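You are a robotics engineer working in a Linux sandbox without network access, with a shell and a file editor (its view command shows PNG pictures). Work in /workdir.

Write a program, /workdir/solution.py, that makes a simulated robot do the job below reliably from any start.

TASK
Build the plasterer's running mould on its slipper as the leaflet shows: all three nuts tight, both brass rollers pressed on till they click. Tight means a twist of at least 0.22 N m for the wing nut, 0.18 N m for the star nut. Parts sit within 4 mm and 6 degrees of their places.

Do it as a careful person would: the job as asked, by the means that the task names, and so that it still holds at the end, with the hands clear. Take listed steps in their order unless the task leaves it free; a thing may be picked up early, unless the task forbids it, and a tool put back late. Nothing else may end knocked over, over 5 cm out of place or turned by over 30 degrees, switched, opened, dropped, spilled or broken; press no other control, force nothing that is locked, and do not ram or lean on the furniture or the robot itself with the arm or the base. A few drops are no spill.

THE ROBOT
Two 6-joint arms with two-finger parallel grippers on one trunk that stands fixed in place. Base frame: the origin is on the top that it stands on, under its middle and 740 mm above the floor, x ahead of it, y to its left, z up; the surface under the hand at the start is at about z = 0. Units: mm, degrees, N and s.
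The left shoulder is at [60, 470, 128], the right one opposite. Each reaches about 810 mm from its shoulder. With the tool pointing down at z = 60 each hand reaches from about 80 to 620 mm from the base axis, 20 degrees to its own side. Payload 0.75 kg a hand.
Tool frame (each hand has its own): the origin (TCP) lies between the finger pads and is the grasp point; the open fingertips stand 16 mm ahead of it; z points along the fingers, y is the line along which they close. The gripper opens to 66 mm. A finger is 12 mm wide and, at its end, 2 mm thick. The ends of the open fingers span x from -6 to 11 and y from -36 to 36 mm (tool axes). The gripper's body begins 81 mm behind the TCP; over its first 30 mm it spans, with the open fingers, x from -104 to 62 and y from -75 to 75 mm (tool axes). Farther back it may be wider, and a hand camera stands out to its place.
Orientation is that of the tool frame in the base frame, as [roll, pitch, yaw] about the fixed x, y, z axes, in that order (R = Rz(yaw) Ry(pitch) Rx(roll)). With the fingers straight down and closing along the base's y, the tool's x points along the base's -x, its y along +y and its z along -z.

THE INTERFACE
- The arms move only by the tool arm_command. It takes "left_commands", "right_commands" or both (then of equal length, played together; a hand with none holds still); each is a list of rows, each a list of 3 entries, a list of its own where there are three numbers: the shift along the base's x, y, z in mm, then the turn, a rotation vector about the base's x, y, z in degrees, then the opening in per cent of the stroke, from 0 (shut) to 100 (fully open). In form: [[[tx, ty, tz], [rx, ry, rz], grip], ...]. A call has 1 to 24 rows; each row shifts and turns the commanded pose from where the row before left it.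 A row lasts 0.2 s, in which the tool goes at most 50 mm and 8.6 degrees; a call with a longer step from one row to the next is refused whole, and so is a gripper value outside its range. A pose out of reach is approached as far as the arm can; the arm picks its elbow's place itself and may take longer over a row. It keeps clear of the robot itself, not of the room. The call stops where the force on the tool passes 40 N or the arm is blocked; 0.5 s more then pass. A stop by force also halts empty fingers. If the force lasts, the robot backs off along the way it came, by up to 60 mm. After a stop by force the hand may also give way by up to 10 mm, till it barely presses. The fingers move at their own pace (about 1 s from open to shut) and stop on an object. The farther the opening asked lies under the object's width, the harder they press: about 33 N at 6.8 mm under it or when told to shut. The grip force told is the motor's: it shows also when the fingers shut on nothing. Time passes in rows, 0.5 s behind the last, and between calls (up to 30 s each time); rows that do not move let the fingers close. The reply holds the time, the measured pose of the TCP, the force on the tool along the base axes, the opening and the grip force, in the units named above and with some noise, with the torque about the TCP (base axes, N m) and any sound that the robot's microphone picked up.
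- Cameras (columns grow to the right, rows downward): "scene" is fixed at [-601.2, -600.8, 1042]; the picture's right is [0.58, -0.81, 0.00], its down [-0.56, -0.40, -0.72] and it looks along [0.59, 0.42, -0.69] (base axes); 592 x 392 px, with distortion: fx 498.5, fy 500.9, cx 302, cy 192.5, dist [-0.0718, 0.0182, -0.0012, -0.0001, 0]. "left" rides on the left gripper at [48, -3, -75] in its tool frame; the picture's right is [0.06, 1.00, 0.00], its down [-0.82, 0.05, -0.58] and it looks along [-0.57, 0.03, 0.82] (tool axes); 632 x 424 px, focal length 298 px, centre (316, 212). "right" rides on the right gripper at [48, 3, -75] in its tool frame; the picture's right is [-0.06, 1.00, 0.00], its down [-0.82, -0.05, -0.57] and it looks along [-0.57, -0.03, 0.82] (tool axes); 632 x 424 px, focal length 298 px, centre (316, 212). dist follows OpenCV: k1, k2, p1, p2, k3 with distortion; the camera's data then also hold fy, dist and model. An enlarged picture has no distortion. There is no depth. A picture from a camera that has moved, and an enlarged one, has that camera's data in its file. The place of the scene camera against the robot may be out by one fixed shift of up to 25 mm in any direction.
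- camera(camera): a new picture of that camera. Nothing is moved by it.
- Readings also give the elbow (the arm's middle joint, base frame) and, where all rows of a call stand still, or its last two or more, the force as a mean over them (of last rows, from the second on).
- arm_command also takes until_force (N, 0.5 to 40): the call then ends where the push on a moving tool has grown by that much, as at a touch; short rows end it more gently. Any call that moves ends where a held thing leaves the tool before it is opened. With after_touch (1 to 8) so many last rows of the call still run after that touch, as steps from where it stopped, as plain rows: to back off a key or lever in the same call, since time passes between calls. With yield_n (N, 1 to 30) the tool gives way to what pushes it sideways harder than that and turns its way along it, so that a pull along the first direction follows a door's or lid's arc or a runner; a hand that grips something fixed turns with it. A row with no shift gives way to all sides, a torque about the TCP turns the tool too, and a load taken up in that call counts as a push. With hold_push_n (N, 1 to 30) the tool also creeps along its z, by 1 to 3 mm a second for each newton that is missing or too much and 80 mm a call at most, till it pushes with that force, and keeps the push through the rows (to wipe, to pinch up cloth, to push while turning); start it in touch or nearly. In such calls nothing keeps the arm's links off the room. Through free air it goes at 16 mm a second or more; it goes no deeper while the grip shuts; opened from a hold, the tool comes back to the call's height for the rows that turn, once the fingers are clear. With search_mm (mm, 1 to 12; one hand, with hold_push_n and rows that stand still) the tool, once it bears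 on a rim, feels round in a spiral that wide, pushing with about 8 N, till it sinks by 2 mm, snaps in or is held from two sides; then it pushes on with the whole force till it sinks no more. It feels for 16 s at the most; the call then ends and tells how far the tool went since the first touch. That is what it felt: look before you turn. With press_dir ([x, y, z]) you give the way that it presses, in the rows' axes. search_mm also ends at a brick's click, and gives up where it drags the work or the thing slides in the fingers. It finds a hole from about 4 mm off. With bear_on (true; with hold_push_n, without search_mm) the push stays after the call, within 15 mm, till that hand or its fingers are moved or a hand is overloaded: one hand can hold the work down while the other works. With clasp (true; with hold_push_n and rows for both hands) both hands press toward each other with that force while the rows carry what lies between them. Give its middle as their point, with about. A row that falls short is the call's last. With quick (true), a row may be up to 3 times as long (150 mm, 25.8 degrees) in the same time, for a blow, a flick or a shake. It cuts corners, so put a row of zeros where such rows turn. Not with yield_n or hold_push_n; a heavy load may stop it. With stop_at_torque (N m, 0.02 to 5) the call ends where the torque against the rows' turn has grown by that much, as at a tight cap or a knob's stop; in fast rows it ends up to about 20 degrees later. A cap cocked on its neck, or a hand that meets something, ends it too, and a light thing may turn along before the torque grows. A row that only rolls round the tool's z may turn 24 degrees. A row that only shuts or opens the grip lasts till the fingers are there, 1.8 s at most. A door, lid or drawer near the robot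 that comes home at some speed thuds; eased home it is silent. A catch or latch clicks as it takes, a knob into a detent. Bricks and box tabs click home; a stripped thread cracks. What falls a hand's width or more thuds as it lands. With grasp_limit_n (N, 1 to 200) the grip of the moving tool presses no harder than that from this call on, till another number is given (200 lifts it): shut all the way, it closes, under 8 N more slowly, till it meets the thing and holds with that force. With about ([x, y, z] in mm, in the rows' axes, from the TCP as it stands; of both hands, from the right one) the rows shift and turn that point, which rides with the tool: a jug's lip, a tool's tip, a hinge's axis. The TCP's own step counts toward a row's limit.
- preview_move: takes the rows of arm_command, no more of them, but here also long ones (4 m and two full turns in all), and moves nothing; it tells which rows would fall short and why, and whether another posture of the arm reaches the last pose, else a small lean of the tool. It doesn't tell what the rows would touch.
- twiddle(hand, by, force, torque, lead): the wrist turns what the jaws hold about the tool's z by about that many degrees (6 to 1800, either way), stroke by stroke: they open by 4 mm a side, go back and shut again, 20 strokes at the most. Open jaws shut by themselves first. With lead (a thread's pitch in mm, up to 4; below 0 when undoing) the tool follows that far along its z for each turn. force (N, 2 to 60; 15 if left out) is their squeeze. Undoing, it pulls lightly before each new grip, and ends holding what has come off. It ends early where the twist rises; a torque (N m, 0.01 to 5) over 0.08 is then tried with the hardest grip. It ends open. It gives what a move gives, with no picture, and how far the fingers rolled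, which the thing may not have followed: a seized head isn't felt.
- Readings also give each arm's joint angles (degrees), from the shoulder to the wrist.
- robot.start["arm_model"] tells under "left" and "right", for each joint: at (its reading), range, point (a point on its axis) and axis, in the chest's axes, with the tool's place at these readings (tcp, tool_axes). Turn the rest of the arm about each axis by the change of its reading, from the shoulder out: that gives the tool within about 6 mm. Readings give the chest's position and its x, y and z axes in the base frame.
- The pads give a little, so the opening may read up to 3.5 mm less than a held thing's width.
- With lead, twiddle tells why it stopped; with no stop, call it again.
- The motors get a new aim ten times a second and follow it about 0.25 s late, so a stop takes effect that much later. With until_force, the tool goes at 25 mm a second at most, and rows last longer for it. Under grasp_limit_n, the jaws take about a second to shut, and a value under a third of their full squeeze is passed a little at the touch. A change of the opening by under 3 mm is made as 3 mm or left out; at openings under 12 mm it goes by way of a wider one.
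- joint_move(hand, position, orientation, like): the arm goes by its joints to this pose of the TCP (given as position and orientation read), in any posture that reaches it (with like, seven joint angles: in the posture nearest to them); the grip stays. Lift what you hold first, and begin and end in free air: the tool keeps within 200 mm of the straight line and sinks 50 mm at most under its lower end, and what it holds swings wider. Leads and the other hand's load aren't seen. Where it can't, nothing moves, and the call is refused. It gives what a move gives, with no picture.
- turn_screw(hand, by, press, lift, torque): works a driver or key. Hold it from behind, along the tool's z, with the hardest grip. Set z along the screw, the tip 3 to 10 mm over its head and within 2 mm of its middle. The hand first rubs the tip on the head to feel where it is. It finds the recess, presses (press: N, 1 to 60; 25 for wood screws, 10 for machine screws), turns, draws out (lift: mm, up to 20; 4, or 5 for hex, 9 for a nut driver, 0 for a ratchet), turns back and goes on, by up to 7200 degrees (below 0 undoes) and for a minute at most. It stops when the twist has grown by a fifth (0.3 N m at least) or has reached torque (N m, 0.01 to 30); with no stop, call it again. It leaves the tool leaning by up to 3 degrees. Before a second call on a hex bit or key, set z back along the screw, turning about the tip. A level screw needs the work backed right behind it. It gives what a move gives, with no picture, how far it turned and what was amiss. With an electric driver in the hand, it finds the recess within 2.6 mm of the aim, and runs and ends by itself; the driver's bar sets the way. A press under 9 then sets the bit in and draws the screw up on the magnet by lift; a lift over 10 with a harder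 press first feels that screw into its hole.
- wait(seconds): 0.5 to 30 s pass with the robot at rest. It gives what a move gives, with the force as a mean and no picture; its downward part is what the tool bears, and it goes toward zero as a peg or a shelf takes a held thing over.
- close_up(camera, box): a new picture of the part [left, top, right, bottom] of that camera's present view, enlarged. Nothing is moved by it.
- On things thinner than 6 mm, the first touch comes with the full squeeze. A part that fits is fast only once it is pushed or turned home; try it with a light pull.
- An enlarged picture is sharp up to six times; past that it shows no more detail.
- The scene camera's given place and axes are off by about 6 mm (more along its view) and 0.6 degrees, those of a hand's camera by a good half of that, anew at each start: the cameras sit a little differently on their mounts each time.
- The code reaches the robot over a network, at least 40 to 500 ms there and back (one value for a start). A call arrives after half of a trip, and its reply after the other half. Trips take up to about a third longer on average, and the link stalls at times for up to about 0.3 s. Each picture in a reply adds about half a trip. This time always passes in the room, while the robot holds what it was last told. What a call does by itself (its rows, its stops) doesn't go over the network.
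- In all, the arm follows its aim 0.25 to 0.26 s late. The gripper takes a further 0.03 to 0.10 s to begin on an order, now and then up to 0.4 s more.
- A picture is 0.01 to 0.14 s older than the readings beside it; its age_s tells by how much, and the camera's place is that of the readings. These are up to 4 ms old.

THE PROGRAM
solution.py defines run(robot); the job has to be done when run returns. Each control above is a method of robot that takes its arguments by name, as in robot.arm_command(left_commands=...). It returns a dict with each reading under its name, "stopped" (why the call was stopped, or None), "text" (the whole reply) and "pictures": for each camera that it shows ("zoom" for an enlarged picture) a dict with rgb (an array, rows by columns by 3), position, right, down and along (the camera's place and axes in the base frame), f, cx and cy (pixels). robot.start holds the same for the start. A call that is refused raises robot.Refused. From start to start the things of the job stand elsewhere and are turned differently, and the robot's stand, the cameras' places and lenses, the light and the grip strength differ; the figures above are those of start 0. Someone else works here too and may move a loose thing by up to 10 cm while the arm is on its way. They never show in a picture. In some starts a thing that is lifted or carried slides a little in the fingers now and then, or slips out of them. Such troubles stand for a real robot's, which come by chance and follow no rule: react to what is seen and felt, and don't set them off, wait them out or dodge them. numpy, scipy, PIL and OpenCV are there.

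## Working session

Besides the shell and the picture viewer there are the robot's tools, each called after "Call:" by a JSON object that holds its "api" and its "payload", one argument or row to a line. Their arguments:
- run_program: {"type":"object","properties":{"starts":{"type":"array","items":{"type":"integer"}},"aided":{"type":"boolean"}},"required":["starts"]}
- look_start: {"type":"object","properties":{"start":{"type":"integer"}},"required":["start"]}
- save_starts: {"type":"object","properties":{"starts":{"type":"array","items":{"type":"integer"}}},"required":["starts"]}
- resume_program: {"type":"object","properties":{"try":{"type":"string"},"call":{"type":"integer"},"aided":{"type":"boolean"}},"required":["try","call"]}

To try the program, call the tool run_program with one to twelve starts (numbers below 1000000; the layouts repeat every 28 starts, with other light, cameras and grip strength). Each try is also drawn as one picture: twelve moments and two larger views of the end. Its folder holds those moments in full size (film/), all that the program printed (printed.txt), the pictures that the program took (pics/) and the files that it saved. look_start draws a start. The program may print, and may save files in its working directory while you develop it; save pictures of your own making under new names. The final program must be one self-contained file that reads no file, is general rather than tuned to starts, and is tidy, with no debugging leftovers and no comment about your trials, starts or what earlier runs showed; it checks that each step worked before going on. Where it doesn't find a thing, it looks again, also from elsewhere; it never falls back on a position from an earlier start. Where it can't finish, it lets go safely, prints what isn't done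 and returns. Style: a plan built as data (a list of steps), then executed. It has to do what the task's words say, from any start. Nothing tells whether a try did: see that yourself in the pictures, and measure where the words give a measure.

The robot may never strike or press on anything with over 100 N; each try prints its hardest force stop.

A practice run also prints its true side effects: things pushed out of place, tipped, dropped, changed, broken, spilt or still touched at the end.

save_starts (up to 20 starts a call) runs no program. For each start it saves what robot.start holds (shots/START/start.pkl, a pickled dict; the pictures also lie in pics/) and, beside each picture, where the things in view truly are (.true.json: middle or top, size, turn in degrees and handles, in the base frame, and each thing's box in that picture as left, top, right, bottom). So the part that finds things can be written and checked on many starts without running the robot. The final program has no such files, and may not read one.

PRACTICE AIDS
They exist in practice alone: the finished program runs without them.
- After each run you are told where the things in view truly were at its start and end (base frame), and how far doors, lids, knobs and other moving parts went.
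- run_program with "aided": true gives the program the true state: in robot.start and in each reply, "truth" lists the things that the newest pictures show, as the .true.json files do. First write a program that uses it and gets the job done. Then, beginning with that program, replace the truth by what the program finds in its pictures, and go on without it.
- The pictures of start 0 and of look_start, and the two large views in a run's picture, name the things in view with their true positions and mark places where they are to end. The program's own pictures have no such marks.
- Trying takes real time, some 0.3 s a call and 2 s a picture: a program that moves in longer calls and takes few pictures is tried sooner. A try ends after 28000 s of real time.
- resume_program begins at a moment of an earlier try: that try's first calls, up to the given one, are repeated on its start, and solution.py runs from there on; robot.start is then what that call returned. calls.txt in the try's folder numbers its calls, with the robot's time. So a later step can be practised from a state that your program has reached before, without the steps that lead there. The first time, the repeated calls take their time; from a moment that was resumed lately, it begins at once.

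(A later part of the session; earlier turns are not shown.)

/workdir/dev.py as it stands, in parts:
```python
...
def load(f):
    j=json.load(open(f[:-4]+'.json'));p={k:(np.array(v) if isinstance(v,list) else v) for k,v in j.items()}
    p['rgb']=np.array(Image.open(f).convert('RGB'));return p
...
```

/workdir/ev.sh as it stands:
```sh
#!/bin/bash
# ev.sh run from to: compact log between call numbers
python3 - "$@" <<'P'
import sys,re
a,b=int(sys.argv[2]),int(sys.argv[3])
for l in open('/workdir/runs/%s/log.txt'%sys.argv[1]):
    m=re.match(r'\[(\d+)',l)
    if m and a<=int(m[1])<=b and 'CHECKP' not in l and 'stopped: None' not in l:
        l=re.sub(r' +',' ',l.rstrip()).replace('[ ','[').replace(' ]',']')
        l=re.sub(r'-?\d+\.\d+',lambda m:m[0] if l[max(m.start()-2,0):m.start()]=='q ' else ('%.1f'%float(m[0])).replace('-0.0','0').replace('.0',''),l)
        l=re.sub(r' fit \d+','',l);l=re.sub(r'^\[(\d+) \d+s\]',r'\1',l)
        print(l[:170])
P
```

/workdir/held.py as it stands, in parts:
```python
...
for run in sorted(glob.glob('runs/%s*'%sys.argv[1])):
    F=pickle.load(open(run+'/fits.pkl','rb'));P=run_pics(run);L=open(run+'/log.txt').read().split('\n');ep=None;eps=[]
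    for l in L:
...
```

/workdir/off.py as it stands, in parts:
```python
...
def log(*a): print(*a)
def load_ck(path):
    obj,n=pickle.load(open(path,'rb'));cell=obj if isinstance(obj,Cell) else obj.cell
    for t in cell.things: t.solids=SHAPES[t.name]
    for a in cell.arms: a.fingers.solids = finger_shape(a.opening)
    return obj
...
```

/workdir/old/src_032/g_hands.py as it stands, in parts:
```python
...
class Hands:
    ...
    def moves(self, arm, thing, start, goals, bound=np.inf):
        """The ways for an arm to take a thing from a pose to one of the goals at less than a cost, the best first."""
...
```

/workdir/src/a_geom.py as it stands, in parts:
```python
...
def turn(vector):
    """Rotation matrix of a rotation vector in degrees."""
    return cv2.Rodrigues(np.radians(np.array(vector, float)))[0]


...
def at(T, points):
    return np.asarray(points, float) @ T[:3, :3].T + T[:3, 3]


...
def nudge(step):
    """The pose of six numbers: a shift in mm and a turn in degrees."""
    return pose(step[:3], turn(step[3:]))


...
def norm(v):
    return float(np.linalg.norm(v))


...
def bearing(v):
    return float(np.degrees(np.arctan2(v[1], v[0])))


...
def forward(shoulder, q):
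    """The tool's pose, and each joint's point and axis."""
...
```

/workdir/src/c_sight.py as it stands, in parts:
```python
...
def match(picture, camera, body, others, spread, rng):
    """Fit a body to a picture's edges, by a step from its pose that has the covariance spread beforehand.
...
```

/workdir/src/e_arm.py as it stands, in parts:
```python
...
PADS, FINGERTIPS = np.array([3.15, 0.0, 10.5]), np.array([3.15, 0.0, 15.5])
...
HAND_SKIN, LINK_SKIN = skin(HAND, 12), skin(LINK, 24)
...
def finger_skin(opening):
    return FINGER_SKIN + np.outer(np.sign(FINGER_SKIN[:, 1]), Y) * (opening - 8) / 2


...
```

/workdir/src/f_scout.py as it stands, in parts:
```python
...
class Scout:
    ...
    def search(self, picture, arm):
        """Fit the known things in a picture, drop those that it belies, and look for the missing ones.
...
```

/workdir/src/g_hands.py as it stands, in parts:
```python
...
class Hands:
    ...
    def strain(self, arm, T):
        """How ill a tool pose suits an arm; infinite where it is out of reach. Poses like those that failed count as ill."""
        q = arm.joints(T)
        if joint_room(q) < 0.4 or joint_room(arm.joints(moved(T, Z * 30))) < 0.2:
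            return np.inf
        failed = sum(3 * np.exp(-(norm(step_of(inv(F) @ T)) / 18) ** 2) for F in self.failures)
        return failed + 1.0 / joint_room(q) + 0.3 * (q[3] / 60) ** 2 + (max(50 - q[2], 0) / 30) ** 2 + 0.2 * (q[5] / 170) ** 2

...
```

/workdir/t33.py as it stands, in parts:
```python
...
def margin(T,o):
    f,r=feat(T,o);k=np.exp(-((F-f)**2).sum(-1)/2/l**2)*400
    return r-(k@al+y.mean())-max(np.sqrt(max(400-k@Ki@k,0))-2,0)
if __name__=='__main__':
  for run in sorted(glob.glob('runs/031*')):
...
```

```bash
cd /workdir && cat > t40.py <<'E'
exec(open('off.py').read())
import re
def decode(v):
    T=nudge(v);R=T[:3,:3];x=R[:,0]
    # axes = Rz(h) Ry(lean+180) Rx(roll)
    h,p,r=Rotation.from_matrix(R@turn(Y*180)).as_euler('ZYX',degrees=True)
    return h%360,p,-r,at(T,PADS)
for run in sorted(glob.glob('runs/03[345]*')):
    L=open(run+'/log.txt').read().split('\n');out=[]
    for i,l in enumerate(L):
        m=re.match(r'\[(\d+).*(move|shift \w+) washer.*?cost ([\d.]+) \[(.*?)\] ([\d.]+)',l)
        if m:
            h,p,r,P=decode(np.array(m[4].split(),float))
            rest=[re.sub(r' +',' ',x.split('] ',1)[1]) for x in L[i+1:i+60] if re.search('   off|in hand|TROUBLE',x)][:2]
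            nb=sum('out of reach' in x for x in L[i+1:i+25])
            if float(m[3])>5.5 or abs(r)>1: print(run[5:],m[1],m[2],'c %.1f h %.0f lean %.0f roll %.0f z %.1f op %.0f'%(float(m[3]),h,p,r,P[2],float(m[5])),'blk',nb,*[x[:62] for x in rest])
E
python3 t40.py
```

```text
033_start62 620 shift right c 12.3 h 230 lean -48 roll 0 z 8.7 op 27 blk 0  off [ 1.07 -0.09 0.44 0.11 0.24 0.21] False in hand washer True 20.3 [ 0.42 -0.19 -0.74 0.54 -2.96 -1.4 ]
035_start65 303 shift right c 6.2 h 40 lean 44 roll 0 z 7.5 op 27 blk 0  off [ 0.28 -0.99 -0.32 0.13 -0. -0.16] False in hand washer True 20.3 [ 0.09 0.11 0.94 0.34 0.49 -0.8 ]
035_start66 214 shift right c 7.5 h 130 lean -48 roll -0 z 8.7 op 36 blk 0  off [-0.48 0.1 0.78 0.05 -0.12 -0.18] False in hand washer True 20.1 [ 1.26 0.21 -0.41 1.4 0.37 0.69]
035_start68 354 shift right c 9.9 h 40 lean 44 roll 0 z 7.5 op 27 blk 13  off [-16.72 -0.19 17.96 0.04 0.47 0.23] True TROUBLE the fingers don't get round the washer
035_start68 1156 shift right c 13.9 h 20 lean 44 roll 16 z 5.6 op 29 blk 5  off [-7.02 1.61 7.69 -0.29 0.02 -0.1 ] True TROUBLE the fingers don't get round the washer
035_start87 423 shift right c 6.7 h 220 lean -40 roll -0 z 8.6 op 36 blk 0  off [-0.02 -0.64 0.45 0.03 -0.09 -0.09] False in hand washer True 21.7 [-0.64 0.07 -0.57 -0.21 -0.19 -0.28]
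035_start90 517 shift right c 9.9 h 40 lean 40 roll -0 z 8.6 op 27 blk 13  off [-16.21 -1.1 19.47 -0.52 0.18 0.18] True TROUBLE the fingers don't get round the washer
035_start90 944 shift right c 9.9 h 80 lean 40 roll -24 z 5.6 op 36 blk 11  off [-13.07 -5.55 12.96 0.14 -0.41 -0.08] True TROUBLE the fingers don't get round the washer
035_start90 1191 shift right c 12.1 h 80 lean 32 roll -24 z 5.6 op 33 blk 0  off [-0.23 0.02 -0.24 -0.08 0.05 -0.08] False in hand washer True 21.9 [ 0.88 -2.53 1.16 -8.57 -0.73 2.8 ]
```

```bash
cd /workdir && cat > t41.py <<'E'
src=open('t33.py').read();exec(src[:src.index("if __name__")])
for run,a,b in (('035_start68',356,364),('035_start68',1158,1168),('035_start90',519,527),('035_start90',946,956)):
    M=pickle.load(open('runs/%s/moves.pkl'%run,'rb'));print(run)
    for m in M:
        if a<=m['call']<=b:
            U=forward(sh,m['path'][-1])[0]
            print(m['call'],'goal',m['path'][-1].round(1),'q',m['q'].round(1),'aim0',m['a0'].round(1),'z %.0f'%U[2,3],'gp %.1f'%margin(U,27))
E
python3 t41.py
```

```text
1.9081797545455776
035_start68
356 goal [ 74.7  -3.3 144.2  21.6  77.8  22.9] q [ 74.6  -3.4 144.1  21.5  77.8  23.1] aim0 [ 48.7  16.9 100.1  27.8  68.4  68.1] z 51 gp -6.6
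360 goal [ 74.6  -2.4 144.5  21.7  76.9  22.5] q [ 74.7  -3.6 144.3  21.5  77.6  23. ] aim0 [ 74.8  -4.5 144.4  21.5  77.9  22.9] z 47 gp -5.2
361 goal [ 74.6  -2.4 144.5  21.7  76.9  22.5] q [ 74.7  -3.6 144.3  21.5  77.6  23. ] aim0 [ 74.7  -4.2 144.   21.5  77.6  23. ] z 47 gp -5.2
362 goal [ 74.6  -2.4 144.5  21.7  76.9  22.5] q [ 74.7  -3.6 144.3  21.5  77.6  23. ] aim0 [ 74.7  -4.2 144.   21.5  77.6  23. ] z 47 gp -5.2
363 goal [ 74.6  -2.4 144.5  21.7  76.9  22.5] q [ 74.7  -3.6 144.3  21.5  77.6  23. ] aim0 [ 74.7  -4.2 144.1  21.5  77.6  23. ] z 47 gp -5.2
364 goal [ 74.6  -2.4 144.5  21.7  76.9  22.5] q [ 74.7  -3.6 144.3  21.5  77.6  23. ] aim0 [ 74.7  -4.3 144.1  21.5  77.6  23. ] z 47 gp -5.2
035_start68
1158 goal [ 75.1  -0.5 143.2  21.2  78.9  37. ] q [ 74.7  -0.6 143.3  21.3  78.6  36.8] aim0 [ 29.5   2.7  88.2  19.4 106.1  44.5] z 48 gp -4.3
1162 goal [ 74.9   0.2 143.4  21.1  78.1  36.6] q [ 75.    0.4 143.4  21.3  78.   36.6] aim0 [ 75.   -1.8 143.5  21.3  78.6  36.8] z 45 gp -3.1
1163 goal [ 74.9   3.8 144.1  21.5  74.2  34.9] q [ 75.    2.6 143.5  21.3  75.9  35.8] aim0 [ 75.    0.1 143.1  21.1  77.9  36.5] z 28 gp 0.8
1165 goal [ 74.9   4.2 144.1  21.6  73.7  34.7] q [ 75.    2.6 143.5  21.2  75.8  35.8] aim0 [ 75.    1.9 143.3  21.3  75.9  35.8] z 26 gp 1.1
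1166 goal [ 74.9   4.2 144.1  21.6  73.7  34.7] q [ 75.    2.6 143.6  21.3  75.8  35.8] aim0 [ 75.    1.9 143.3  21.2  75.8  35.8] z 26 gp 1.1
1167 goal [ 74.9   4.2 144.1  21.6  73.7  34.7] q [ 75.1   2.6 143.5  21.2  75.8  35.8] aim0 [ 75.    1.9 143.3  21.3  75.8  35.8] z 26 gp 1.1
1168 goal [ 74.9   4.6 144.2  21.6  73.3  34.5] q [ 75.1   2.7 143.5  21.2  75.8  35.8] aim0 [ 75.1   1.9 143.3  21.2  75.8  35.8] z 24 gp 1.3
035_start90
519 goal [ 74.4  -6.5 144.7  21.5  78.3  20.1] q [ 74.3  -6.5 144.3  21.6  78.3  20.6] aim0 [ 45.6  15.2 104.9  35.5  66.5  64.5] z 58 gp -11.0
523 goal [ 73.8  -5.9 145.2  21.7  77.3  19.6] q [ 74.5  -6.6 144.4  21.5  78.4  20.6] aim0 [ 74.5  -7.6 144.7  21.4  78.5  20.2] z 54 gp -9.8
524 goal [ 73.8  -5.9 145.2  21.7  77.3  19.6] q [ 74.5  -6.6 144.4  21.5  78.4  20.5] aim0 [ 74.5  -7.2 144.1  21.5  78.4  20.6] z 54 gp -9.8
525 goal [ 73.8  -5.9 145.2  21.7  77.3  19.6] q [ 74.5  -6.6 144.4  21.5  78.4  20.5] aim0 [ 74.5  -7.2 144.1  21.5  78.4  20.5] z 54 gp -9.8
526 goal [ 73.8  -5.9 145.2  21.7  77.3  19.6] q [ 74.5  -6.6 144.5  21.5  78.4  20.5] aim0 [ 74.5  -7.2 144.2  21.5  78.4  20.5] z 54 gp -9.8
527 goal [ 73.8  -5.9 145.2  21.7  77.3  19.6] q [ 74.5  -6.6 144.5  21.5  78.3  20.5] aim0 [ 74.5  -7.2 144.2  21.5  78.4  20.5] z 54 gp -9.8
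035_start90
946 goal [ 75.   -0.1 142.   21.3  81.1 -10.1] q [ 74.5  -0.4 142.   20.7  81.1 -10.2] aim0 [ 44.2   9.1 112.1  -4.   72.4 -12.3] z 54 gp 0.8
950 goal [ 74.9   0.7 142.2  21.3  80.2 -10.5] q [ 74.5  -0.4 142.   20.9  80.9 -10.4] aim0 [ 74.9  -1.5 142.2  21.2  81.3 -10.1] z 50 gp 2.8
951 goal [ 74.9   0.7 142.2  21.3  80.2 -10.5] q [ 74.5  -0.4 142.1  20.9  80.8 -10.4] aim0 [ 74.5  -1.1 141.8  20.9  80.9 -10.4] z 50 gp 2.8
952 goal [ 74.9   0.7 142.2  21.3  80.2 -10.5] q [ 74.5  -0.4 142.1  20.9  80.8 -10.4] aim0 [ 74.5  -1.1 141.8  20.9  80.8 -10.4] z 50 gp 2.8
953 goal [ 74.9   0.7 142.2  21.3  80.2 -10.5] q [ 74.5  -0.4 142.1  20.9  80.8 -10.4] aim0 [ 74.5  -1.1 141.9  20.9  80.8 -10.4] z 50 gp 2.8
954 goal [ 74.9   0.7 142.2  21.3  80.2 -10.5] q [ 74.5  -0.4 142.1  20.9  80.8 -10.4] aim0 [ 74.5  -1.1 141.9  20.9  80.8 -10.4] z 50 gp 2.8
955 goal [ 74.9   0.7 142.2  21.3  80.2 -10.5] q [ 74.5  -0.4 142.1  20.9  80.8 -10.4] aim0 [ 74.5  -1.1 141.9  20.9  80.8 -10.4] z 50 gp 2.8
956 goal [ 74.9   0.7 142.2  21.3  80.2 -10.5] q [ 74.8   0.9 142.2  21.3  80.  -10.5] aim0 [ 74.5  -1.1 141.9  20.9  80.8 -10.4] z 50 gp 2.8
```

```bash
cd /workdir && grep -c "out of reach" runs/035*/log.txt; for r in runs/035*; do echo -n "$r: "; grep "out of reach" $r/log.txt | sed 's/^\[\([0-9]*\).*None \([a-z]*\) hand.*short by \([0-9.]*\) mm.*/\1\2:\3/' | tr '\n' ' ' | cut -c1-250; echo; done; cat ed1.py | head -20; python3 -c "
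import json;d=json.load(open('/workdir/shots/0/pics/000_scene.true.json'));print(d.keys());[print(t) for t in d['things'][:14]]"
```

```text
runs/035_start64/log.txt:0
runs/035_start65/log.txt:0
runs/035_start66/log.txt:0
runs/035_start67/log.txt:0
runs/035_start68/log.txt:18
runs/035_start69/log.txt:0
runs/035_start84/log.txt:0
runs/035_start85/log.txt:0
runs/035_start87/log.txt:11
runs/035_start88/log.txt:1
runs/035_start90/log.txt:24
runs/035_start91/log.txt:0
runs/035_start64: 
runs/035_start65: 
runs/035_start66: 
runs/035_start67: 
runs/035_start68: 360right:4.0 361right:7.0 362right:7.0 363right:6.0 364right:8.0 365right:6.0 366right:7.0 367right:7.0 368right:10.0 370right:10.0 371right:10.0 372right:10.0 373right:11.0 1163right:5.0 1165right:12.0 1166right:11.0 1167right:12.0 1168right:8.0 

runs/035_start69: 
runs/035_start84: 
runs/035_start85: 
runs/035_start87: 302right:7.0 307right:3.0 309right:7.0 311right:10.0 312right:11.0 313right:10.0 314right:5.0 315right:5.0 316right:5.0 317right:5.0 319right:4.0 

runs/035_start88: 403right:6.0 

runs/035_start90: 523right:6.0 524right:8.0 525right:8.0 526right:8.0 527right:8.0 528right:8.0 529right:7.0 530right:8.0 531right:10.0 533right:10.0 534right:10.0 535right:11.0 536right:11.0 950right:5.0 951right:8.0 952right:7.0 953right:7.0 954right:7.0 955right:5.

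runs/035_start91: 
import re
def sub(f,old,new,n=1):
    p='/workdir/src/'+f;s=open(p).read()
    assert s.count(old)==n,(f,s.count(old),old[:70])
    open(p,'w').write(s.replace(old,new))
dict_keys(['time_s', 'things'])
{'name': 'mould slipper', 'centre': [146.0, 2.0, 27.0], 'size': [280.0, 116.0, 53.0], 'yaw': -84.0, 'tilt': 0, 'foot_top_z': [0.0, 53.0], 'box': [235, 191, 341, 260]}
{'name': 'mould stock', 'centre': [215.0, 195.0, 83.0], 'size': [18.0, 110.0, 158.0], 'yaw': -90.0, 'tilt': 0, 'foot_top_z': [4.0, 162.0], 'box': [232, 138, 264, 192]}
{'name': 'zinc template', 'centre': [161.0, 314.0, 89.0], 'size': [21.0, 81.0, 149.0], 'yaw': -90.0, 'tilt': 0, 'foot_top_z': [14.0, 163.0], 'box': [201, 136, 221, 186]}
{'name': 'mould brace', 'centre': [152.0, -267.0, 48.0], 'size': [112.0, 28.0, 95.0], 'yaw': -66.0, 'tilt': 0, 'foot_top_z': [0.0, 95.0], 'box': [350, 241, 394, 279]}
{'name': 'thick washer', 'centre': [15.0, -275.0, 16.0], 'size': [21.0, 21.0, 5.0], 'yaw': -93.0, 'tilt': 32, 'foot_top_z': [7.0, 25.0], 'box': [342, 301, 351, 310]}
{'name': 'mould brace', 'centre': [380.0, -300.0, 48.0], 'size': [112.0, 28.0, 95.0], 'yaw': -133.0, 'tilt': 0, 'foot_top_z': [0.0, 95.0], 'box': [411, 186, 435, 240]}
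{'name': 'thick washer', 'centre': [12.0, -340.0, 21.0], 'size': [21.0, 21.0, 5.0], 'yaw': -90.0, 'tilt': 0, 'foot_top_z': [18.0, 23.0], 'box': [364, 315, 374, 324]}
{'name': 'wing nut', 'centre': [68.0, -249.0, 20.0], 'size': [42.0, 15.0, 23.0], 'yaw': -59.0, 'tilt': 0, 'foot_top_z': [8.0, 31.0], 'box': [341, 282, 357, 290]}
{'name': 'guide roller', 'centre': [69.0, 199.0, 9.0], 'size': [24.0, 24.0, 18.0], 'yaw': -110.0, 'tilt': 0, 'foot_top_z': [0.0, 18.0], 'box': [212, 206, 221, 216]}
{'name': 'wing nut', 'centre': [77.0, -338.0, 20.0], 'size': [42.0, 15.0, 23.0], 'yaw': -109.0, 'tilt': 0, 'foot_top_z': [8.0, 31.0], 'box': [376, 292, 389, 306]}
{'name': 'guide roller', 'centre': [32.0, 148.0, 9.0], 'size': [24.0, 24.0, 18.0], 'yaw': -111.0, 'tilt': 0, 'foot_top_z': [0.0, 18.0], 'box': [217, 222, 226, 232]}
{'name': 'star nut', 'centre': [31.0, 327.0, 15.0], 'size': [34.0, 29.0, 29.0], 'yaw': -90.0, 'tilt': 0, 'foot_top_z': [0.0, 29.0], 'box': [169, 192, 181, 204]}
{'name': 'masking tape roll', 'centre': [510.0, 450.0, 18.0], 'size': [96.0, 96.0, 36.0], 'yaw': -90.0, 'tilt': 0, 'foot_top_z': [0.0, 36.0], 'box': [235, 96, 263, 120]}
{'name': 'leaflet', 'centre': [418.0, 27.0, 133.0], 'size': [420.0, 193.0, 265.0], 'yaw': -98.0, 'tilt': 0, 'foot_top_z': [0.0, 265.0], 'box': [265, 66, 411, 222]}
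```

```bash
cd /workdir && ./ev.sh 035_start87 285 330 | grep -v "preview\| q 0" | cut -c1-200| head -30; ./ev.sh 035_start87 30 75 | grep -v "preview\|spot" | head -50; ./ev.sh 035_start88 395 410 | grep -v preview| head; grep -n "doesn't sit" -B22 runs/035_start88/log.txt | cut -c1-170
```

```text
300 drag [29.1 -338.7 10.5] [29.1 -314.7 10.5] [34.1 -306.1 10.5] 11.7 3.9
33 left slipper q 0.90 n 240 step [-1.7 -0.1 3 -0.1 0 -0.2] sd [2.4 1.3 1.8 0.2 0.2 0.2]
35 left slipper q 0.96 n 236 step [-0.3 0.3 0.4 0 0 0] sd [0.4 0.5 0.7 0.1 0.2 0.1]
38 off [0 0.1 0.5 -0.1 0.1 -0.1] False
42 left slipper q 0.98 n 227 step [-0.2 -0.2 0.8 0 -0. -0.1] sd [1.1 2 1.2 1.2 1.1 4.5]
45 left slipper q 0.98 n 235 step [0 0 0.1 0 -0.1 -0.] sd [1 1.1 0.6 0.3 0.5 4.]
49 left slipper q 0.98 n 236 step [1.2 0.3 0 0 0 0.3] sd [3.9 3.3 1 0.2 0.2 2]
49 slipper [199.8 -4.6 -0. -0. -0. -0.9]
49 TROUBLE the slipper isn't in the middle
51 centre [208. -4. 0. 0. 0. 0.] 0
55 left slipper q 0.91 n 236 step [-0.6 -0.1 0 -0.1 0 -0.1] sd [0.7 0.7 0.9 0.2 0.2 0.2]
59 left slipper q 0.93 n 241 step [-0.4 0.1 0.4 0.1 -0. 0] sd [0.5 0.5 0.7 0.1 0.2 0.1]
61 off [-0.1 -0.6 -0.2 0.1 0 0.1] False
65 left slipper q 0.96 n 242 step [-0.2 -0.4 0.4 0.2 0.1 0.1] sd [1.1 2 1.2 1.2 1.1 4.5]
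68 left slipper q 0.96 n 240 step [0 0.1 0.1 0.4 0.1 0] sd [1 1 0.6 0.3 0.5 4.]
72 left slipper q 0.99 n 235 step [0.5 0.4 -0.1 0 0. 0.2] sd [2.7 2.6 0.9 0.2 0.2 2]
72 slipper [202.7 -5.3 -0. -0. 0. -0.2]
72 STEP 2 hand_over brace left real 626
72 shift right brace [193 70.8 22.] cost 3.5 [0. 29.7 62.7 115.8 -115.8 21.5] 29.8
401 drag [24.2 -340.8 10.5] [29.2 -335.9 10.5] [41.7 -314.2 10.5] 11.5 3.5
405 right tray q 0.99 n 192 step [0.2 -0.9 0.2 -0.1 -0.1 0.1] sd [1 1 1 0.2 0.2 0.2]
405 right washer q 0.91 n 65 step [0.1 0.3 1.9 0.1 -0.1 -0.1] sd [0.3 0.8 2.3 0.4 0.4 0.9]
406 right washer q 0.90 n 135 step [0.1 0.5 1.4 0.1 -0.2 0.] sd [0.2 0.8 2.3 0.4 0.4 0.8]
817-[307 600s]   fit 307 right stock q 1.00 n 33 step [ 0.36 -0.04 -0.01 -0.07 -0.02 -0.32] sd [0.54 0.66 0.91 0.24 0.19 0.29]
818-[307 600s]   fit 307 right slipper q 1.00 n 171 step [ 0.19  0.08 -0.24  0.03 -0.05  0.35] sd [0.37 0.6  0.84 0.2  0.14 0.19]
819-[307 600s]   fit 307 right washer q 0.89 n 66 step [-0.19  0.14  1.15 -0.03  0.15  0.03] sd [0.22 0.19 1.99 1.21 1.16 1.66]
820-[308 600s]   fit 308 right brace q 0.91 n 73 step [-0.1  -0.11 -0.28  0.01 -0.07 -0.08] sd [0.25 0.36 0.81 0.27 0.14 0.16]
821-[308 600s]   fit 308 right slipper q 0.99 n 170 step [ 0.05  0.09 -0.19 -0.13  0.05  0.13] sd [0.32 0.48 0.77 0.19 0.13 0.11]
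822-[308 600s]   fit 308 right washer q 0.89 n 138 step [-0.19  0.16  0.66 -0.48  0.2   0.08] sd [0.22 0.19 1.99 1.21 1.16 1.66]
823-[310 603s]   fit 310 right brace q 0.77 n 73 step [ 0.19 -0.08 -0.31 -0.01  0.05  0.01] sd [0.32 0.41 0.77 0.24 0.13 0.14]
824-[310 603s]   fit 310 right washer q 0.87 n 140 step [-0.33  0.06  1.03 -0.04 -0.03  0.11] sd [0.22 0.19 1.99 1.21 1.16 1.66]
825-[310 603s]   fit 310 right slipper q 0.63 n 163 step [ 0.11  0.15 -0.04  0.01 -0.01  0.05] sd [0.29 0.51 0.75 0.15 0.13 0.11]
826-[310 603s]   fit 310 right slipper q 0.89 n 168 step [-1.36  0.15 -0.02  0.01  0.05 -0.36] sd [3.01 3.04 0.81 0.34 0.33 4.  ]
827-[311 606s]    aligned 0 [-0.16  0.33 22.09 -0.08  0.17 -0.07]
828-[312 607s]    lower [ 0.44  0.54 18.13 -0.22  0.02 -0.16]
829-[313 608s]    lower [-1.37 -0.25 14.86 -0.15  0.22 -0.08]
830-[314 610s]    lower [-2.16  0.06 10.49 -0.49  0.25 -0.53]
831-[315 611s]    lower [-1.97  0.25  5.56 -0.4   0.24 -0.42]
832-[316 612s]    lower [-2.31 -0.22  2.41 -0.44  0.37 -0.4 ]
833-[317 613s]    lower [-2.23 -0.12  1.65 -0.54  0.3  -0.66]
834-[320 616s]   fit 320 right slipper q 0.79 n 210 step [-0.29 -0.57 -0.31 -0.01  0.05 -0.06] sd [0.74 0.92 0.87 0.34 0.33 0.33]
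835-[320 616s]   fit 320 right washer q 1.00 n 78 step [-2.65 -0.23  1.03  0.02 -0.53  0.19] sd [0.5  0.54 2.75 0.57 0.58 1.51]
836-[320 616s]   fit 320 right washer q 1.00 n 78 step [-2.73 -0.24  1.04  0.05 -0.03 -0.19] sd [3.04 3.05 2.76 0.64 0.65 4.27]
837-[321 616s]   fit 321 right washer q 0.98 n 175 step [-0.09  0.09  0.62  0.03  0.01 -0.48] sd [0.23 0.2  2.6  0.64 0.65 2.38]
838-[321 616s] seated washer [-2.7  -0.22  0.46  0.05 -0.01 -0.67]
839:[321 616s] TROUBLE the washer doesn't sit right
```

```bash
cd /workdir && grep -n "stopped in" runs/035*/log.txt | grep -v "torque\|left the tool" | cut -c1-260; grep -h "^\[.*twist\|tight" runs/035_start64/log.txt | grep "tight " | cut -c1-120; for r in runs/035*; do echo -n "$r: "; grep "\] tight" $r/log.txt | sed 's/.*tight //' | tr '\n' ';' | tr -s ' '; echo; done; ./ev.sh 035_start87 300 325 | grep -v " q 0" | cut -c1-150 | head -20; grep -A8 "^\[30[0-9] .*drag" runs/035_start87/log.txt | cut -c1-200 | head -5
```

```text
runs/035_start87/log.txt:429:[332 476s] arm_command {} stopped: stopped in row 4 (right hand): the force on the tool passed its limit at 40 N (the readings are from after the stop); the commanded pose is now the measured one 
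[565 710s] tight wing nut 0.53 [  41.62 -107.06   38.82]
[758 998s] tight wing nut 0.5 [ 42.05 106.74  38.82]
[949 1286s] tight star nut 0.43 [ 11.75   0.   148.08]
runs/035_start64: wing nut 0.53 [ 41.62 -107.06 38.82];wing nut 0.5 [ 42.05 106.74 38.82];star nut 0.43 [ 11.75 0. 148.08];
runs/035_start65: wing nut 0.55 [ 41.93 -106.93 38.58];wing nut 0.53 [ 42.47 106.85 38.02];star nut 0.44 [ 12.17 0.18 148.17];
runs/035_start66: wing nut 0.52 [ 41.76 -106.86 38.71];wing nut 0.52 [ 41.71 106.95 38.95];star nut 0.45 [ 11.69 -0.04 148.05];
runs/035_start67: wing nut 0.53 [ 41.88 -106.86 38.54];wing nut 0.53 [ 41.88 106.94 38.79];star nut 0.47 [ 11.96 -0.06 148.01];
runs/035_start68: 
runs/035_start69: wing nut 0.51 [ 42.01 -106.71 38.46];wing nut 0.52 [ 42.17 106.8 38.66];star nut 0.41 [ 12.14 0.11 148. ];
runs/035_start84: wing nut 0.5 [ 41.83 -106.72 38.66];wing nut 0.51 [ 41.83 106.86 38.65];star nut 0.41 [ 12.18 0.24 147.39];
runs/035_start85: wing nut 0.53 [ 41.92 -106.83 38.7 ];wing nut 0.51 [ 41.79 106.94 38.67];star nut 0.42 [ 12.03 -0.16 148.06];
runs/035_start87: wing nut 0.56 [ 41.88 -106.72 38.48];wing nut 0.5 [ 41.94 106.8 38.75];star nut 0.42 [ 12.11 0.11 147.86];
runs/035_start88: wing nut 0.54 [ 41.87 -106.85 38.68];wing nut 0.53 [ 41.75 107. 38.34];star nut 0.43 [ 11.91 0.06 147.97];
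runs/035_start90: wing nut 0.52 [ 41.86 -106.83 38.48];wing nut 0.58 [ 41.73 107.03 38.69];
runs/035_start91: wing nut 0.5 [ 41.89 -106.83 38.7 ];wing nut 0.56 [ 41.94 106.9 38.73];star nut 0.46 [ 11.86 -0.03 148.14];
300 drag [29.1 -338.7 10.5] [29.1 -314.7 10.5] [34.1 -306.1 10.5] 11.7 3.9
[300 443s] drag [  29.12 -338.73   10.5 ] [  29.12 -314.73   10.5 ] [  34.12 -306.07   10.5 ] 11.739948198553448 3.9212475769619792
[302 450s] arm_command {} stopped: None right hand out of reach, approached as far as the arm can: row 22 (row 22: the arm would meet the robot's body; short by 7.0 mm and 0.0 degrees)
[304 451s]   fit 304 right tray q 0.99 n 185 step [ 0.13 -0.55 -0.16 -0.17 -0.12 -0.11] sd [1.02 1.02 0.97 0.24 0.24 0.24]
[304 451s]   fit 304 right washer q 0.92 n 64 step [ 0.59  0.43  1.75 -0.09  0.31 -0.46] sd [0.59 0.78 2.78 1.78 1.9  1.19]
[305 451s]   fit 305 right washer q 0.95 n 131 step [ 0.27  0.23  0.97  0.17 -0.34 -0.11] sd [0.47 0.74 2.62 1.27 1.38 0.95]
```

```bash
cd /workdir && sed -n 395,445p runs/035_start87/log.txt | cut -c1-190 | grep -v "preview" | sed 's/arm_command {} stopped: None right hand out of reach, approached as far as the arm can//' ; cat t24.py; python3 t24.py 035_start87 300 336 | cut -c1-200; cat runs/035_start87/printed.txt | tail -30 | cut -c1-200
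```

```text
[268 399s]    lower [-0.03 -1.2  14.49 -0.29 -0.3  -0.16]
[269 400s]    lower [ 0.02 -1.36 10.6  -0.29 -0.09  0.4 ]
[270 401s]    lower [ 0.06 -1.21  3.88 -0.13 -0.15  0.16]
[271 403s]    lower [ 0.04 -1.72  0.06 -0.35 -0.12  0.06]
[274 405s]   fit 274 right slipper q 0.99 n 91 step [-0.14  0.35 -0.49 -0.03 -0.    0.02] sd [0.71 0.96 0.64 0.14 0.15 0.33]
[274 405s]   fit 274 right washer q 0.99 n 42 step [-0.61  2.32  1.44 -0.34 -0.02  0.01] sd [0.69 1.55 2.11 0.52 0.51 1.51]
[275 405s]   fit 275 right washer q 0.91 n 85 step [-0.47  1.71  1.74 -0.08  0.03 -0.06] sd [0.5  1.52 1.57 0.41 0.39 1.34]
[275 405s] seated washer [ 0.05  0.3  -0.46 -0.38 -0.01 -0.02]
[275 405s] CHECKPOINT 7
[275 405s] STEP 7 fit washer left real 1059
[300 443s] drag [  29.12 -338.73   10.5 ] [  29.12 -314.73   10.5 ] [  34.12 -306.07   10.5 ] 11.739948198553448 3.9212475769619792
[302 450s] : row 22 (row 22: the arm would meet the robot's body; short by 7.0 mm and 0.0 degrees)
[304 451s]   fit 304 right tray q 0.99 n 185 step [ 0.13 -0.55 -0.16 -0.17 -0.12 -0.11] sd [1.02 1.02 0.97 0.24 0.24 0.24]
[304 451s]   fit 304 right washer q 0.92 n 64 step [ 0.59  0.43  1.75 -0.09  0.31 -0.46] sd [0.59 0.78 2.78 1.78 1.9  1.19]
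[305 451s]   fit 305 right washer q 0.95 n 131 step [ 0.27  0.23  0.97  0.17 -0.34 -0.11] sd [0.47 0.74 2.62 1.27 1.38 0.95]
[307 454s] : row 3 (row 3: the arm would meet the robot's body; short by 3.0 mm and 0.0 degrees)
[309 456s] : row 1 (row 1: the arm would meet the robot's body; short by 7.0 mm and 1.0 degrees)
[310 456s]   fit 310 right washer q 0.95 n 121 step [0.58 0.49 1.13 0.54 0.26 0.1 ] sd [0.74 0.79 2.18 0.92 0.95 0.83]
[311 457s] : row 1 (row 1: the arm would meet the robot's body; short by 10.0 mm and 1.0 degrees)
[312 458s] : row 1 (row 1: the arm would meet the robot's body; short by 11.0 mm and 1.0 degrees)
[313 459s] : row 1 (row 1: the arm would meet the robot's body; short by 10.0 mm and 1.0 degrees)
[314 460s] : row 1 (row 1: the arm would meet the robot's body; short by 5.0 mm and 1.0 degrees)
[315 460s] : row 1 (row 1: the arm would meet the robot's body; short by 5.0 mm and 1.0 degrees)
[316 461s] : row 1 (row 1: the arm would meet the robot's body; short by 5.0 mm and 1.0 degrees)
[317 462s] : row 1 (row 1: the arm would meet the robot's body; short by 5.0 mm and 1.0 degrees)
[319 464s] : row 1 (row 1: the arm would meet the robot's body; short by 4.0 mm and 1.0 degrees)
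[332 476s] arm_command {} stopped: stopped in row 4 (right hand): the force on the tool passed its limit at 40 N (the readings are from after the stop); the commanded pose is now the measure
[340 483s]   fit 340 right tray q 1.00 n 232 step [ 0.51  0.14  0.34 -0.07 -0.13 -0.01] sd [0.72 0.61 0.73 0.19 0.21 0.2 ]
[340 483s]   fit 340 right washer q 0.24 n 50 step [ -1.6  -12.24   1.64   0.02  -0.06   0.13] sd [3.14 2.57 1.66 0.17 0.21 2.02]
[340 483s]   fit 340 right washer q 0.49 n 48 step [ -1.69 -16.59  -0.77   0.07  -0.05   0.41] sd [4.35 3.95 1.68 0.35 0.36 4.48]
[341 483s]   fit 341 right washer q 0.13 n 108 step [ 3.02 -7.74  0.58  0.02 -0.02  0.31] sd [3.14 2.57 1.66 0.17 0.21 2.02]
[341 483s]   fit 341 right washer q 0.95 n 92 step [ -7.59 -21.37  -0.35  -0.05  -0.     1.38] sd [4.35 3.95 1.69 0.35 0.36 4.48]
# moves between calls: t24.py run a b
exec(open('off.py').read())
np.set_printoptions(precision=1)
run=sys.argv[1];mv=pickle.load(open(f'runs/{run}/moves.pkl','rb'))
for m in mv:
    if int(sys.argv[2])<=m['call']<=int(sys.argv[3]):
        sh=np.array([60,470*(1 if m['side']=='left' else -1),128.]);T=forward(sh,m['q'])[0];W=forward(sh,m['path'][-1])[0]
        print(m['call'],m['side'][0],'at',T[:3,3],'miss',T[:3,3]-W[:3,3],'q',m['q'],'dq',m['q']-m['path'][-1],'F',m['force'],'' if m['free'] else 'nf',(m['stopped'] or '')[:30])
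302 r at [  36.7 -339.2   75.3] miss [ 1.6  2.1 19.4] q [  69.6  -14.4  145.3   20.    80.3 -152.6] dq [-0.2 -3.7 -1.9 -0.5  4.6  1.9] F [1.1, 0.1, 1.6]  
307 r at [  34.3 -344.1   53.2] miss [-1.8 -2.1  1.1] q [  69.7   -9.5  147.4   20.5   75.7 -154.5] dq [ 0.2  0.3 -0.   0.1  0.8 -0.2] F [-0.1, 0.2, 1.9]  
308 r at [  35.6 -342.7   51.8] miss [-0.5 -0.7 -0.3] q [  69.5   -9.9  147.6   20.5   74.9 -154.2] dq [ 0.  -0.1  0.2  0.1 -0.1  0.2] F [0.1, 3.6, 0.3]  
309 r at [  35.8 -342.5   49.2] miss [ 0.1 -0.2 13.8] q [  69.6   -9.5  147.8   20.5   74.1 -154.3] dq [ 0.1 -3.2 -0.8 -0.5  3.5  2.1] F [-0.3, 1.3, 2.0]  
311 r at [  35.8 -342.8   49.1] miss [-0.1 -0.3 15.8] q [  69.5   -9.5  147.9   20.5   74.1 -154.3] dq [ 0.5 -3.4 -1.1 -0.9  4.1  2.9] F [0.3, 0.5, 2.5]  
312 r at [  35.7 -342.9   49. ] miss [-0.2 -0.4 15.7] q [  69.6   -9.5  147.9   20.5   74.1 -154.3] dq [ 0.5 -3.4 -1.1 -0.8  4.1  2.9] F [-0.5, 0.6, 1.5]  
313 r at [  35.7 -343.    48.9] miss [-0.2 -0.5 15.6] q [  69.5   -9.5  147.9   20.5   74.  -154.4] dq [ 0.5 -3.4 -1.1 -0.8  4.1  2.9] F [0.0, 0.7, 1.1]  
314 r at [  36.  -343.1   48.8] miss [ 0.3 -0.2  2.4] q [  69.5   -9.4  147.9   20.4   74.1 -154.4] dq [-0.1 -0.4 -0.2 -0.1  0.7  0.4] F [-1.0, 0.3, 1.9] nf 
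315 r at [  35.9 -343.2   48.7] miss [-0.1 -0.3  2.4] q [  69.5   -9.4  147.9   20.4   74.1 -154.4] dq [-0.  -0.6 -0.1 -0.   0.6  0.5] F [1.0, 0.2, 1.3] nf 
316 r at [  35.9 -343.3   48.6] miss [-0.  -0.3  2.4] q [  69.4   -9.4  148.    20.4   74.  -154.4] dq [-0.  -0.6 -0.1 -0.1  0.6  0.5] F [-0.7, 0.1, 0.2] nf 
317 r at [  35.9 -343.4   48.6] miss [-0.1 -0.5  2.5] q [  69.4   -9.4  148.    20.4   74.  -154.4] dq [-0.  -0.6 -0.1 -0.1  0.6  0.6] F [-0.2, -0.8, 1.9] nf 
318 r at [  36.3 -342.9   45. ] miss [ 0.3 -0.1 -1.1] q [  69.3   -8.2  148.    20.5   73.3 -155.4] dq [-0.2  0.5 -0.   0.  -0.1 -0.3] F [-0.6, -0.4, 1.4] nf 
319 r at [  36.7 -342.6   43.8] miss [ 0.6 -0.4  1.3] q [  69.3   -8.1  148.1   20.5   72.9 -155.4] dq [-0.3 -0.2 -0.1 -0.1  0.4  0.6] F [0.6, 0.3, 1.7] nf 
320 r at [  35.2 -342.4   40.8] miss [-1.4 -0.7 -0.5] q [  69.7   -7.2  148.2   20.8   72.2 -155.9] dq [ 0.3  0.2  0.1  0.1 -0.  -0.2] F [0.2, -0.3, 2.5] nf 
321 r at [  33.2 -342.2   37.3] miss [-2.1 -0.8 -1. ] q [  70.3   -6.2  148.3   21.2   71.4 -156.3] dq [ 0.5  0.4  0.1  0.2 -0.2 -0.1] F [0.2, 0.7, 1.4] nf 
322 r at [  32.7 -341.2   34.5] miss [-1.  -0.2 -0.3] q [  70.3   -5.2  148.2   21.5   70.8 -156.6] dq [ 0.1  0.4 -0.   0.2  0.1 -0.1] F [3.1, 0.1, 6.3] nf 
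323 r at [  33.7 -340.9   33.4] miss [ 0.3 -0.9  1.4] q [  69.9   -4.9  148.3   21.5   70.6 -156.9] dq [-0.4 -0.2  0.   0.   0.5 -0. ] F [6.8, 0.2, 17.6] nf 
324 r at [  34.8 -340.4   32.3] miss [ 0.4 -1.   1.4] q [  69.6   -4.4  148.1   21.5   70.4 -157.2] dq [-0.4 -0.1 -0.1 -0.1  0.6 -0.1] F [7.3, -2.4, 20.9] nf 
325 r at [  35.9 -339.2   31.1] miss [ 0.6 -0.8  1.3] q [  69.5   -3.9  147.9   21.4   70.2 -157.2] dq [-0.3  0.  -0.1 -0.2  0.6  0.1] F [7.8, -2.6, 15.7] nf 
326 r at [  37.2 -338.3   29.8] miss [ 1.5 -2.   1.2] q [  69.3   -3.7  147.8   21.2   69.7 -157.4] dq [-0.7  0.1 -0.1 -0.3  0.8 -0.1] F [10.3, -2.8, 21.2] nf 
327 r at [  37.3 -337.7   29.4] miss [ 0.4 -2.7  0.6] q [  69.3   -3.   147.5   21.2   70.  -157.5] dq [-0.4  0.1  0.1 -0.2  0.6 -0.2] F [6.7, -4.4, 20.7] nf 
328 r at [  37.4 -337.    29.3] miss [ 0.5 -3.2  1. ] q [  69.4   -2.6  147.2   21.2   70.2 -157.4] dq [-0.4 -0.1  0.2 -0.3  0.6 -0.1] F [6.9, -6.9, 23.3] nf 
329 r at [  37.4 -336.1   29.3] miss [ 0.5 -3.8  1.4] q [  69.4   -2.2  146.9   21.3   70.4 -157.3] dq [-0.6 -0.2  0.3 -0.3  0.7 -0.1] F [6.8, -5.4, 22.1] nf 
330 r at [  37.5 -335.3   28.9] miss [ 0.7 -5.2  1.5] q [  69.3   -1.6  146.6   21.4   70.6 -157.4] dq [-0.9 -0.   0.4 -0.3  1.  -0.3] F [6.2, -5.2, 21.3] nf 
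331 r at [  36.9 -332.7   28.6] miss [ 0.4 -5.9  2.3] q [  69.6   -0.9  146.    21.6   70.8 -157.2] dq [-0.9  0.   0.3 -0.4  1.4 -0.3] F [6.1, -6.7, 25.0] nf 
332 r at [  34.7 -327.3   28.1] miss [-0.8 -9.1  2.1] q [  70.8   -0.5  145.3   22.1   70.4 -156.5] dq [-0.9  0.2  0.6 -0.3  1.8 -0.1] F [1.4, 0.9, 6.4] nf stopped in row 4 (right hand):
333 r at [  35.9 -323.8   27.9] miss [0.3 0.5 0.5] q [  70.9   -0.6  144.9   22.1   70.  -156.4] dq [ 0.  -0.3  0.  -0.  -0.1  0.2] F [-0.3, -1.3, -0.5] nf 
334 r at [  37.4 -319.1   28. ] miss [0.6 1.8 1. ] q [  71.    -0.5  144.3   22.1   69.7 -156.5] dq [ 0.  -0.3 -0.2 -0.  -0.  -0.1] F [-0.2, -2.2, 0.2] nf 
335 r at [  38.9 -314.9   27.7] miss [0.8 1.8 0.8] q [  71.1   -0.3  143.8   22.1   69.4 -156.5] dq [-0.  -0.3 -0.2 -0.  -0.1  0.1] F [-1.0, -1.7, 0.3] nf 
336 r at [  39.7 -311.1   27.4] miss [0.3 2.  1.1] q [  71.4   -0.1  143.2   22.    69.1 -156.5] dq [ 0.3 -0.3 -0.3 -0.1  0.   0.1] F [-0.5, -1.7, 0.7] nf 
centre slipper (left): the slipper isn't in the middle
step 20 real 3721 sim 1553
```

```bash
cd /workdir && cat > t42.py <<'E'
exec(open('off.py').read())
J=load_ck('runs/035_start68/ck_0249.pkl');arm=J.cell.right
for q,op in (((74.7,-3.6,144.3,21.5,77.6,23),27),((75,2.6,143.5,21.3,75.9,35.8),29),((74.5,-6.6,144.4,21.5,78.4,20.6),27),((74.5,-.4,142,20.9,80.9,-10.4),36),((69.5,-9.5,147.9,20.5,74.1,-154.3),0),((69.6,-14.4,145.3,20,80.3,-152.6),18)):
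    q=np.array(q)+(0,-.6,.2,0,0,0);T=forward(arm.shoulder,q)[0]
    for nm,P in (('f',finger_skin(op)),('h',HAND_SKIN)):
        p=at(T,P);out=np.linalg.norm(p[:,:2]-arm.shoulder[:2],axis=1);d=np.hypot(out,1.33*(p[:,2]-47).clip(0))-109;k=d.argmin();j=out.argmin()
        print(nm,'%.1f'%d[k],P[k].round(0),'r %.0f z %.0f'%(out[k],p[k,2]),'| min r',P[j].round(0),'r %.0f z %.0f b %.0f'%(out[j],p[j,2],bearing(p[j]-arm.shoulder)),end='   ')
    print()
E
python3 t42.py
```

```text
f 6.6 [ 11. -22.  -0.] r 114 z 60 | min r [ 27. -40. -43.] r 108 z 103 b 93   h 39.2 [  0. -75. -78.] r 120 z 112 | min r [ 30. -75. -78.] r 101 z 132 b 72   
f 6.4 [ 12. -24.  -4.] r 115 z 52 | min r [ 27. -42. -43.] r 113 z 94 b 97   h 31.6 [-10. -75. -78.] r 120 z 102 | min r [ 30. -75. -78.] r 103 z 128 b 80   
f 8.7 [ 11. -22.  -0.] r 115 z 66 | min r [ 27. -40. -43.] r 107 z 109 b 92   h 44.4 [  0. -75. -78.] r 121 z 118 | min r [ 30. -75. -78.] r 100 z 137 b 70   
f 6.2 [  9. -21.  12.] r 115 z 45 | min r [  9. -21.  12.] r 115 z 45 b 102   h 46.9 [ 30. -75. -78.] r 137 z 103 | min r [ 63. -18. -66.] r 111 z 135 b 87   
f 10.0 [-11.  12. -10.] r 117 z 65 | min r [-24.  27. -43.] r 108 z 99 b 93   h 29.3 [  0.  75. -78.] r 105 z 115 | min r [-30.  75. -78.] r 84 z 132 b 66   
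f 11.9 [-2. 10. 16.] r 119 z 65 | min r [-24.  36. -43.] r 104 z 125 b 90   h 54.9 [ 10.  75. -78.] r 116 z 134 | min r [-30.  75. -78.] r 87 z 157 b 66   
```

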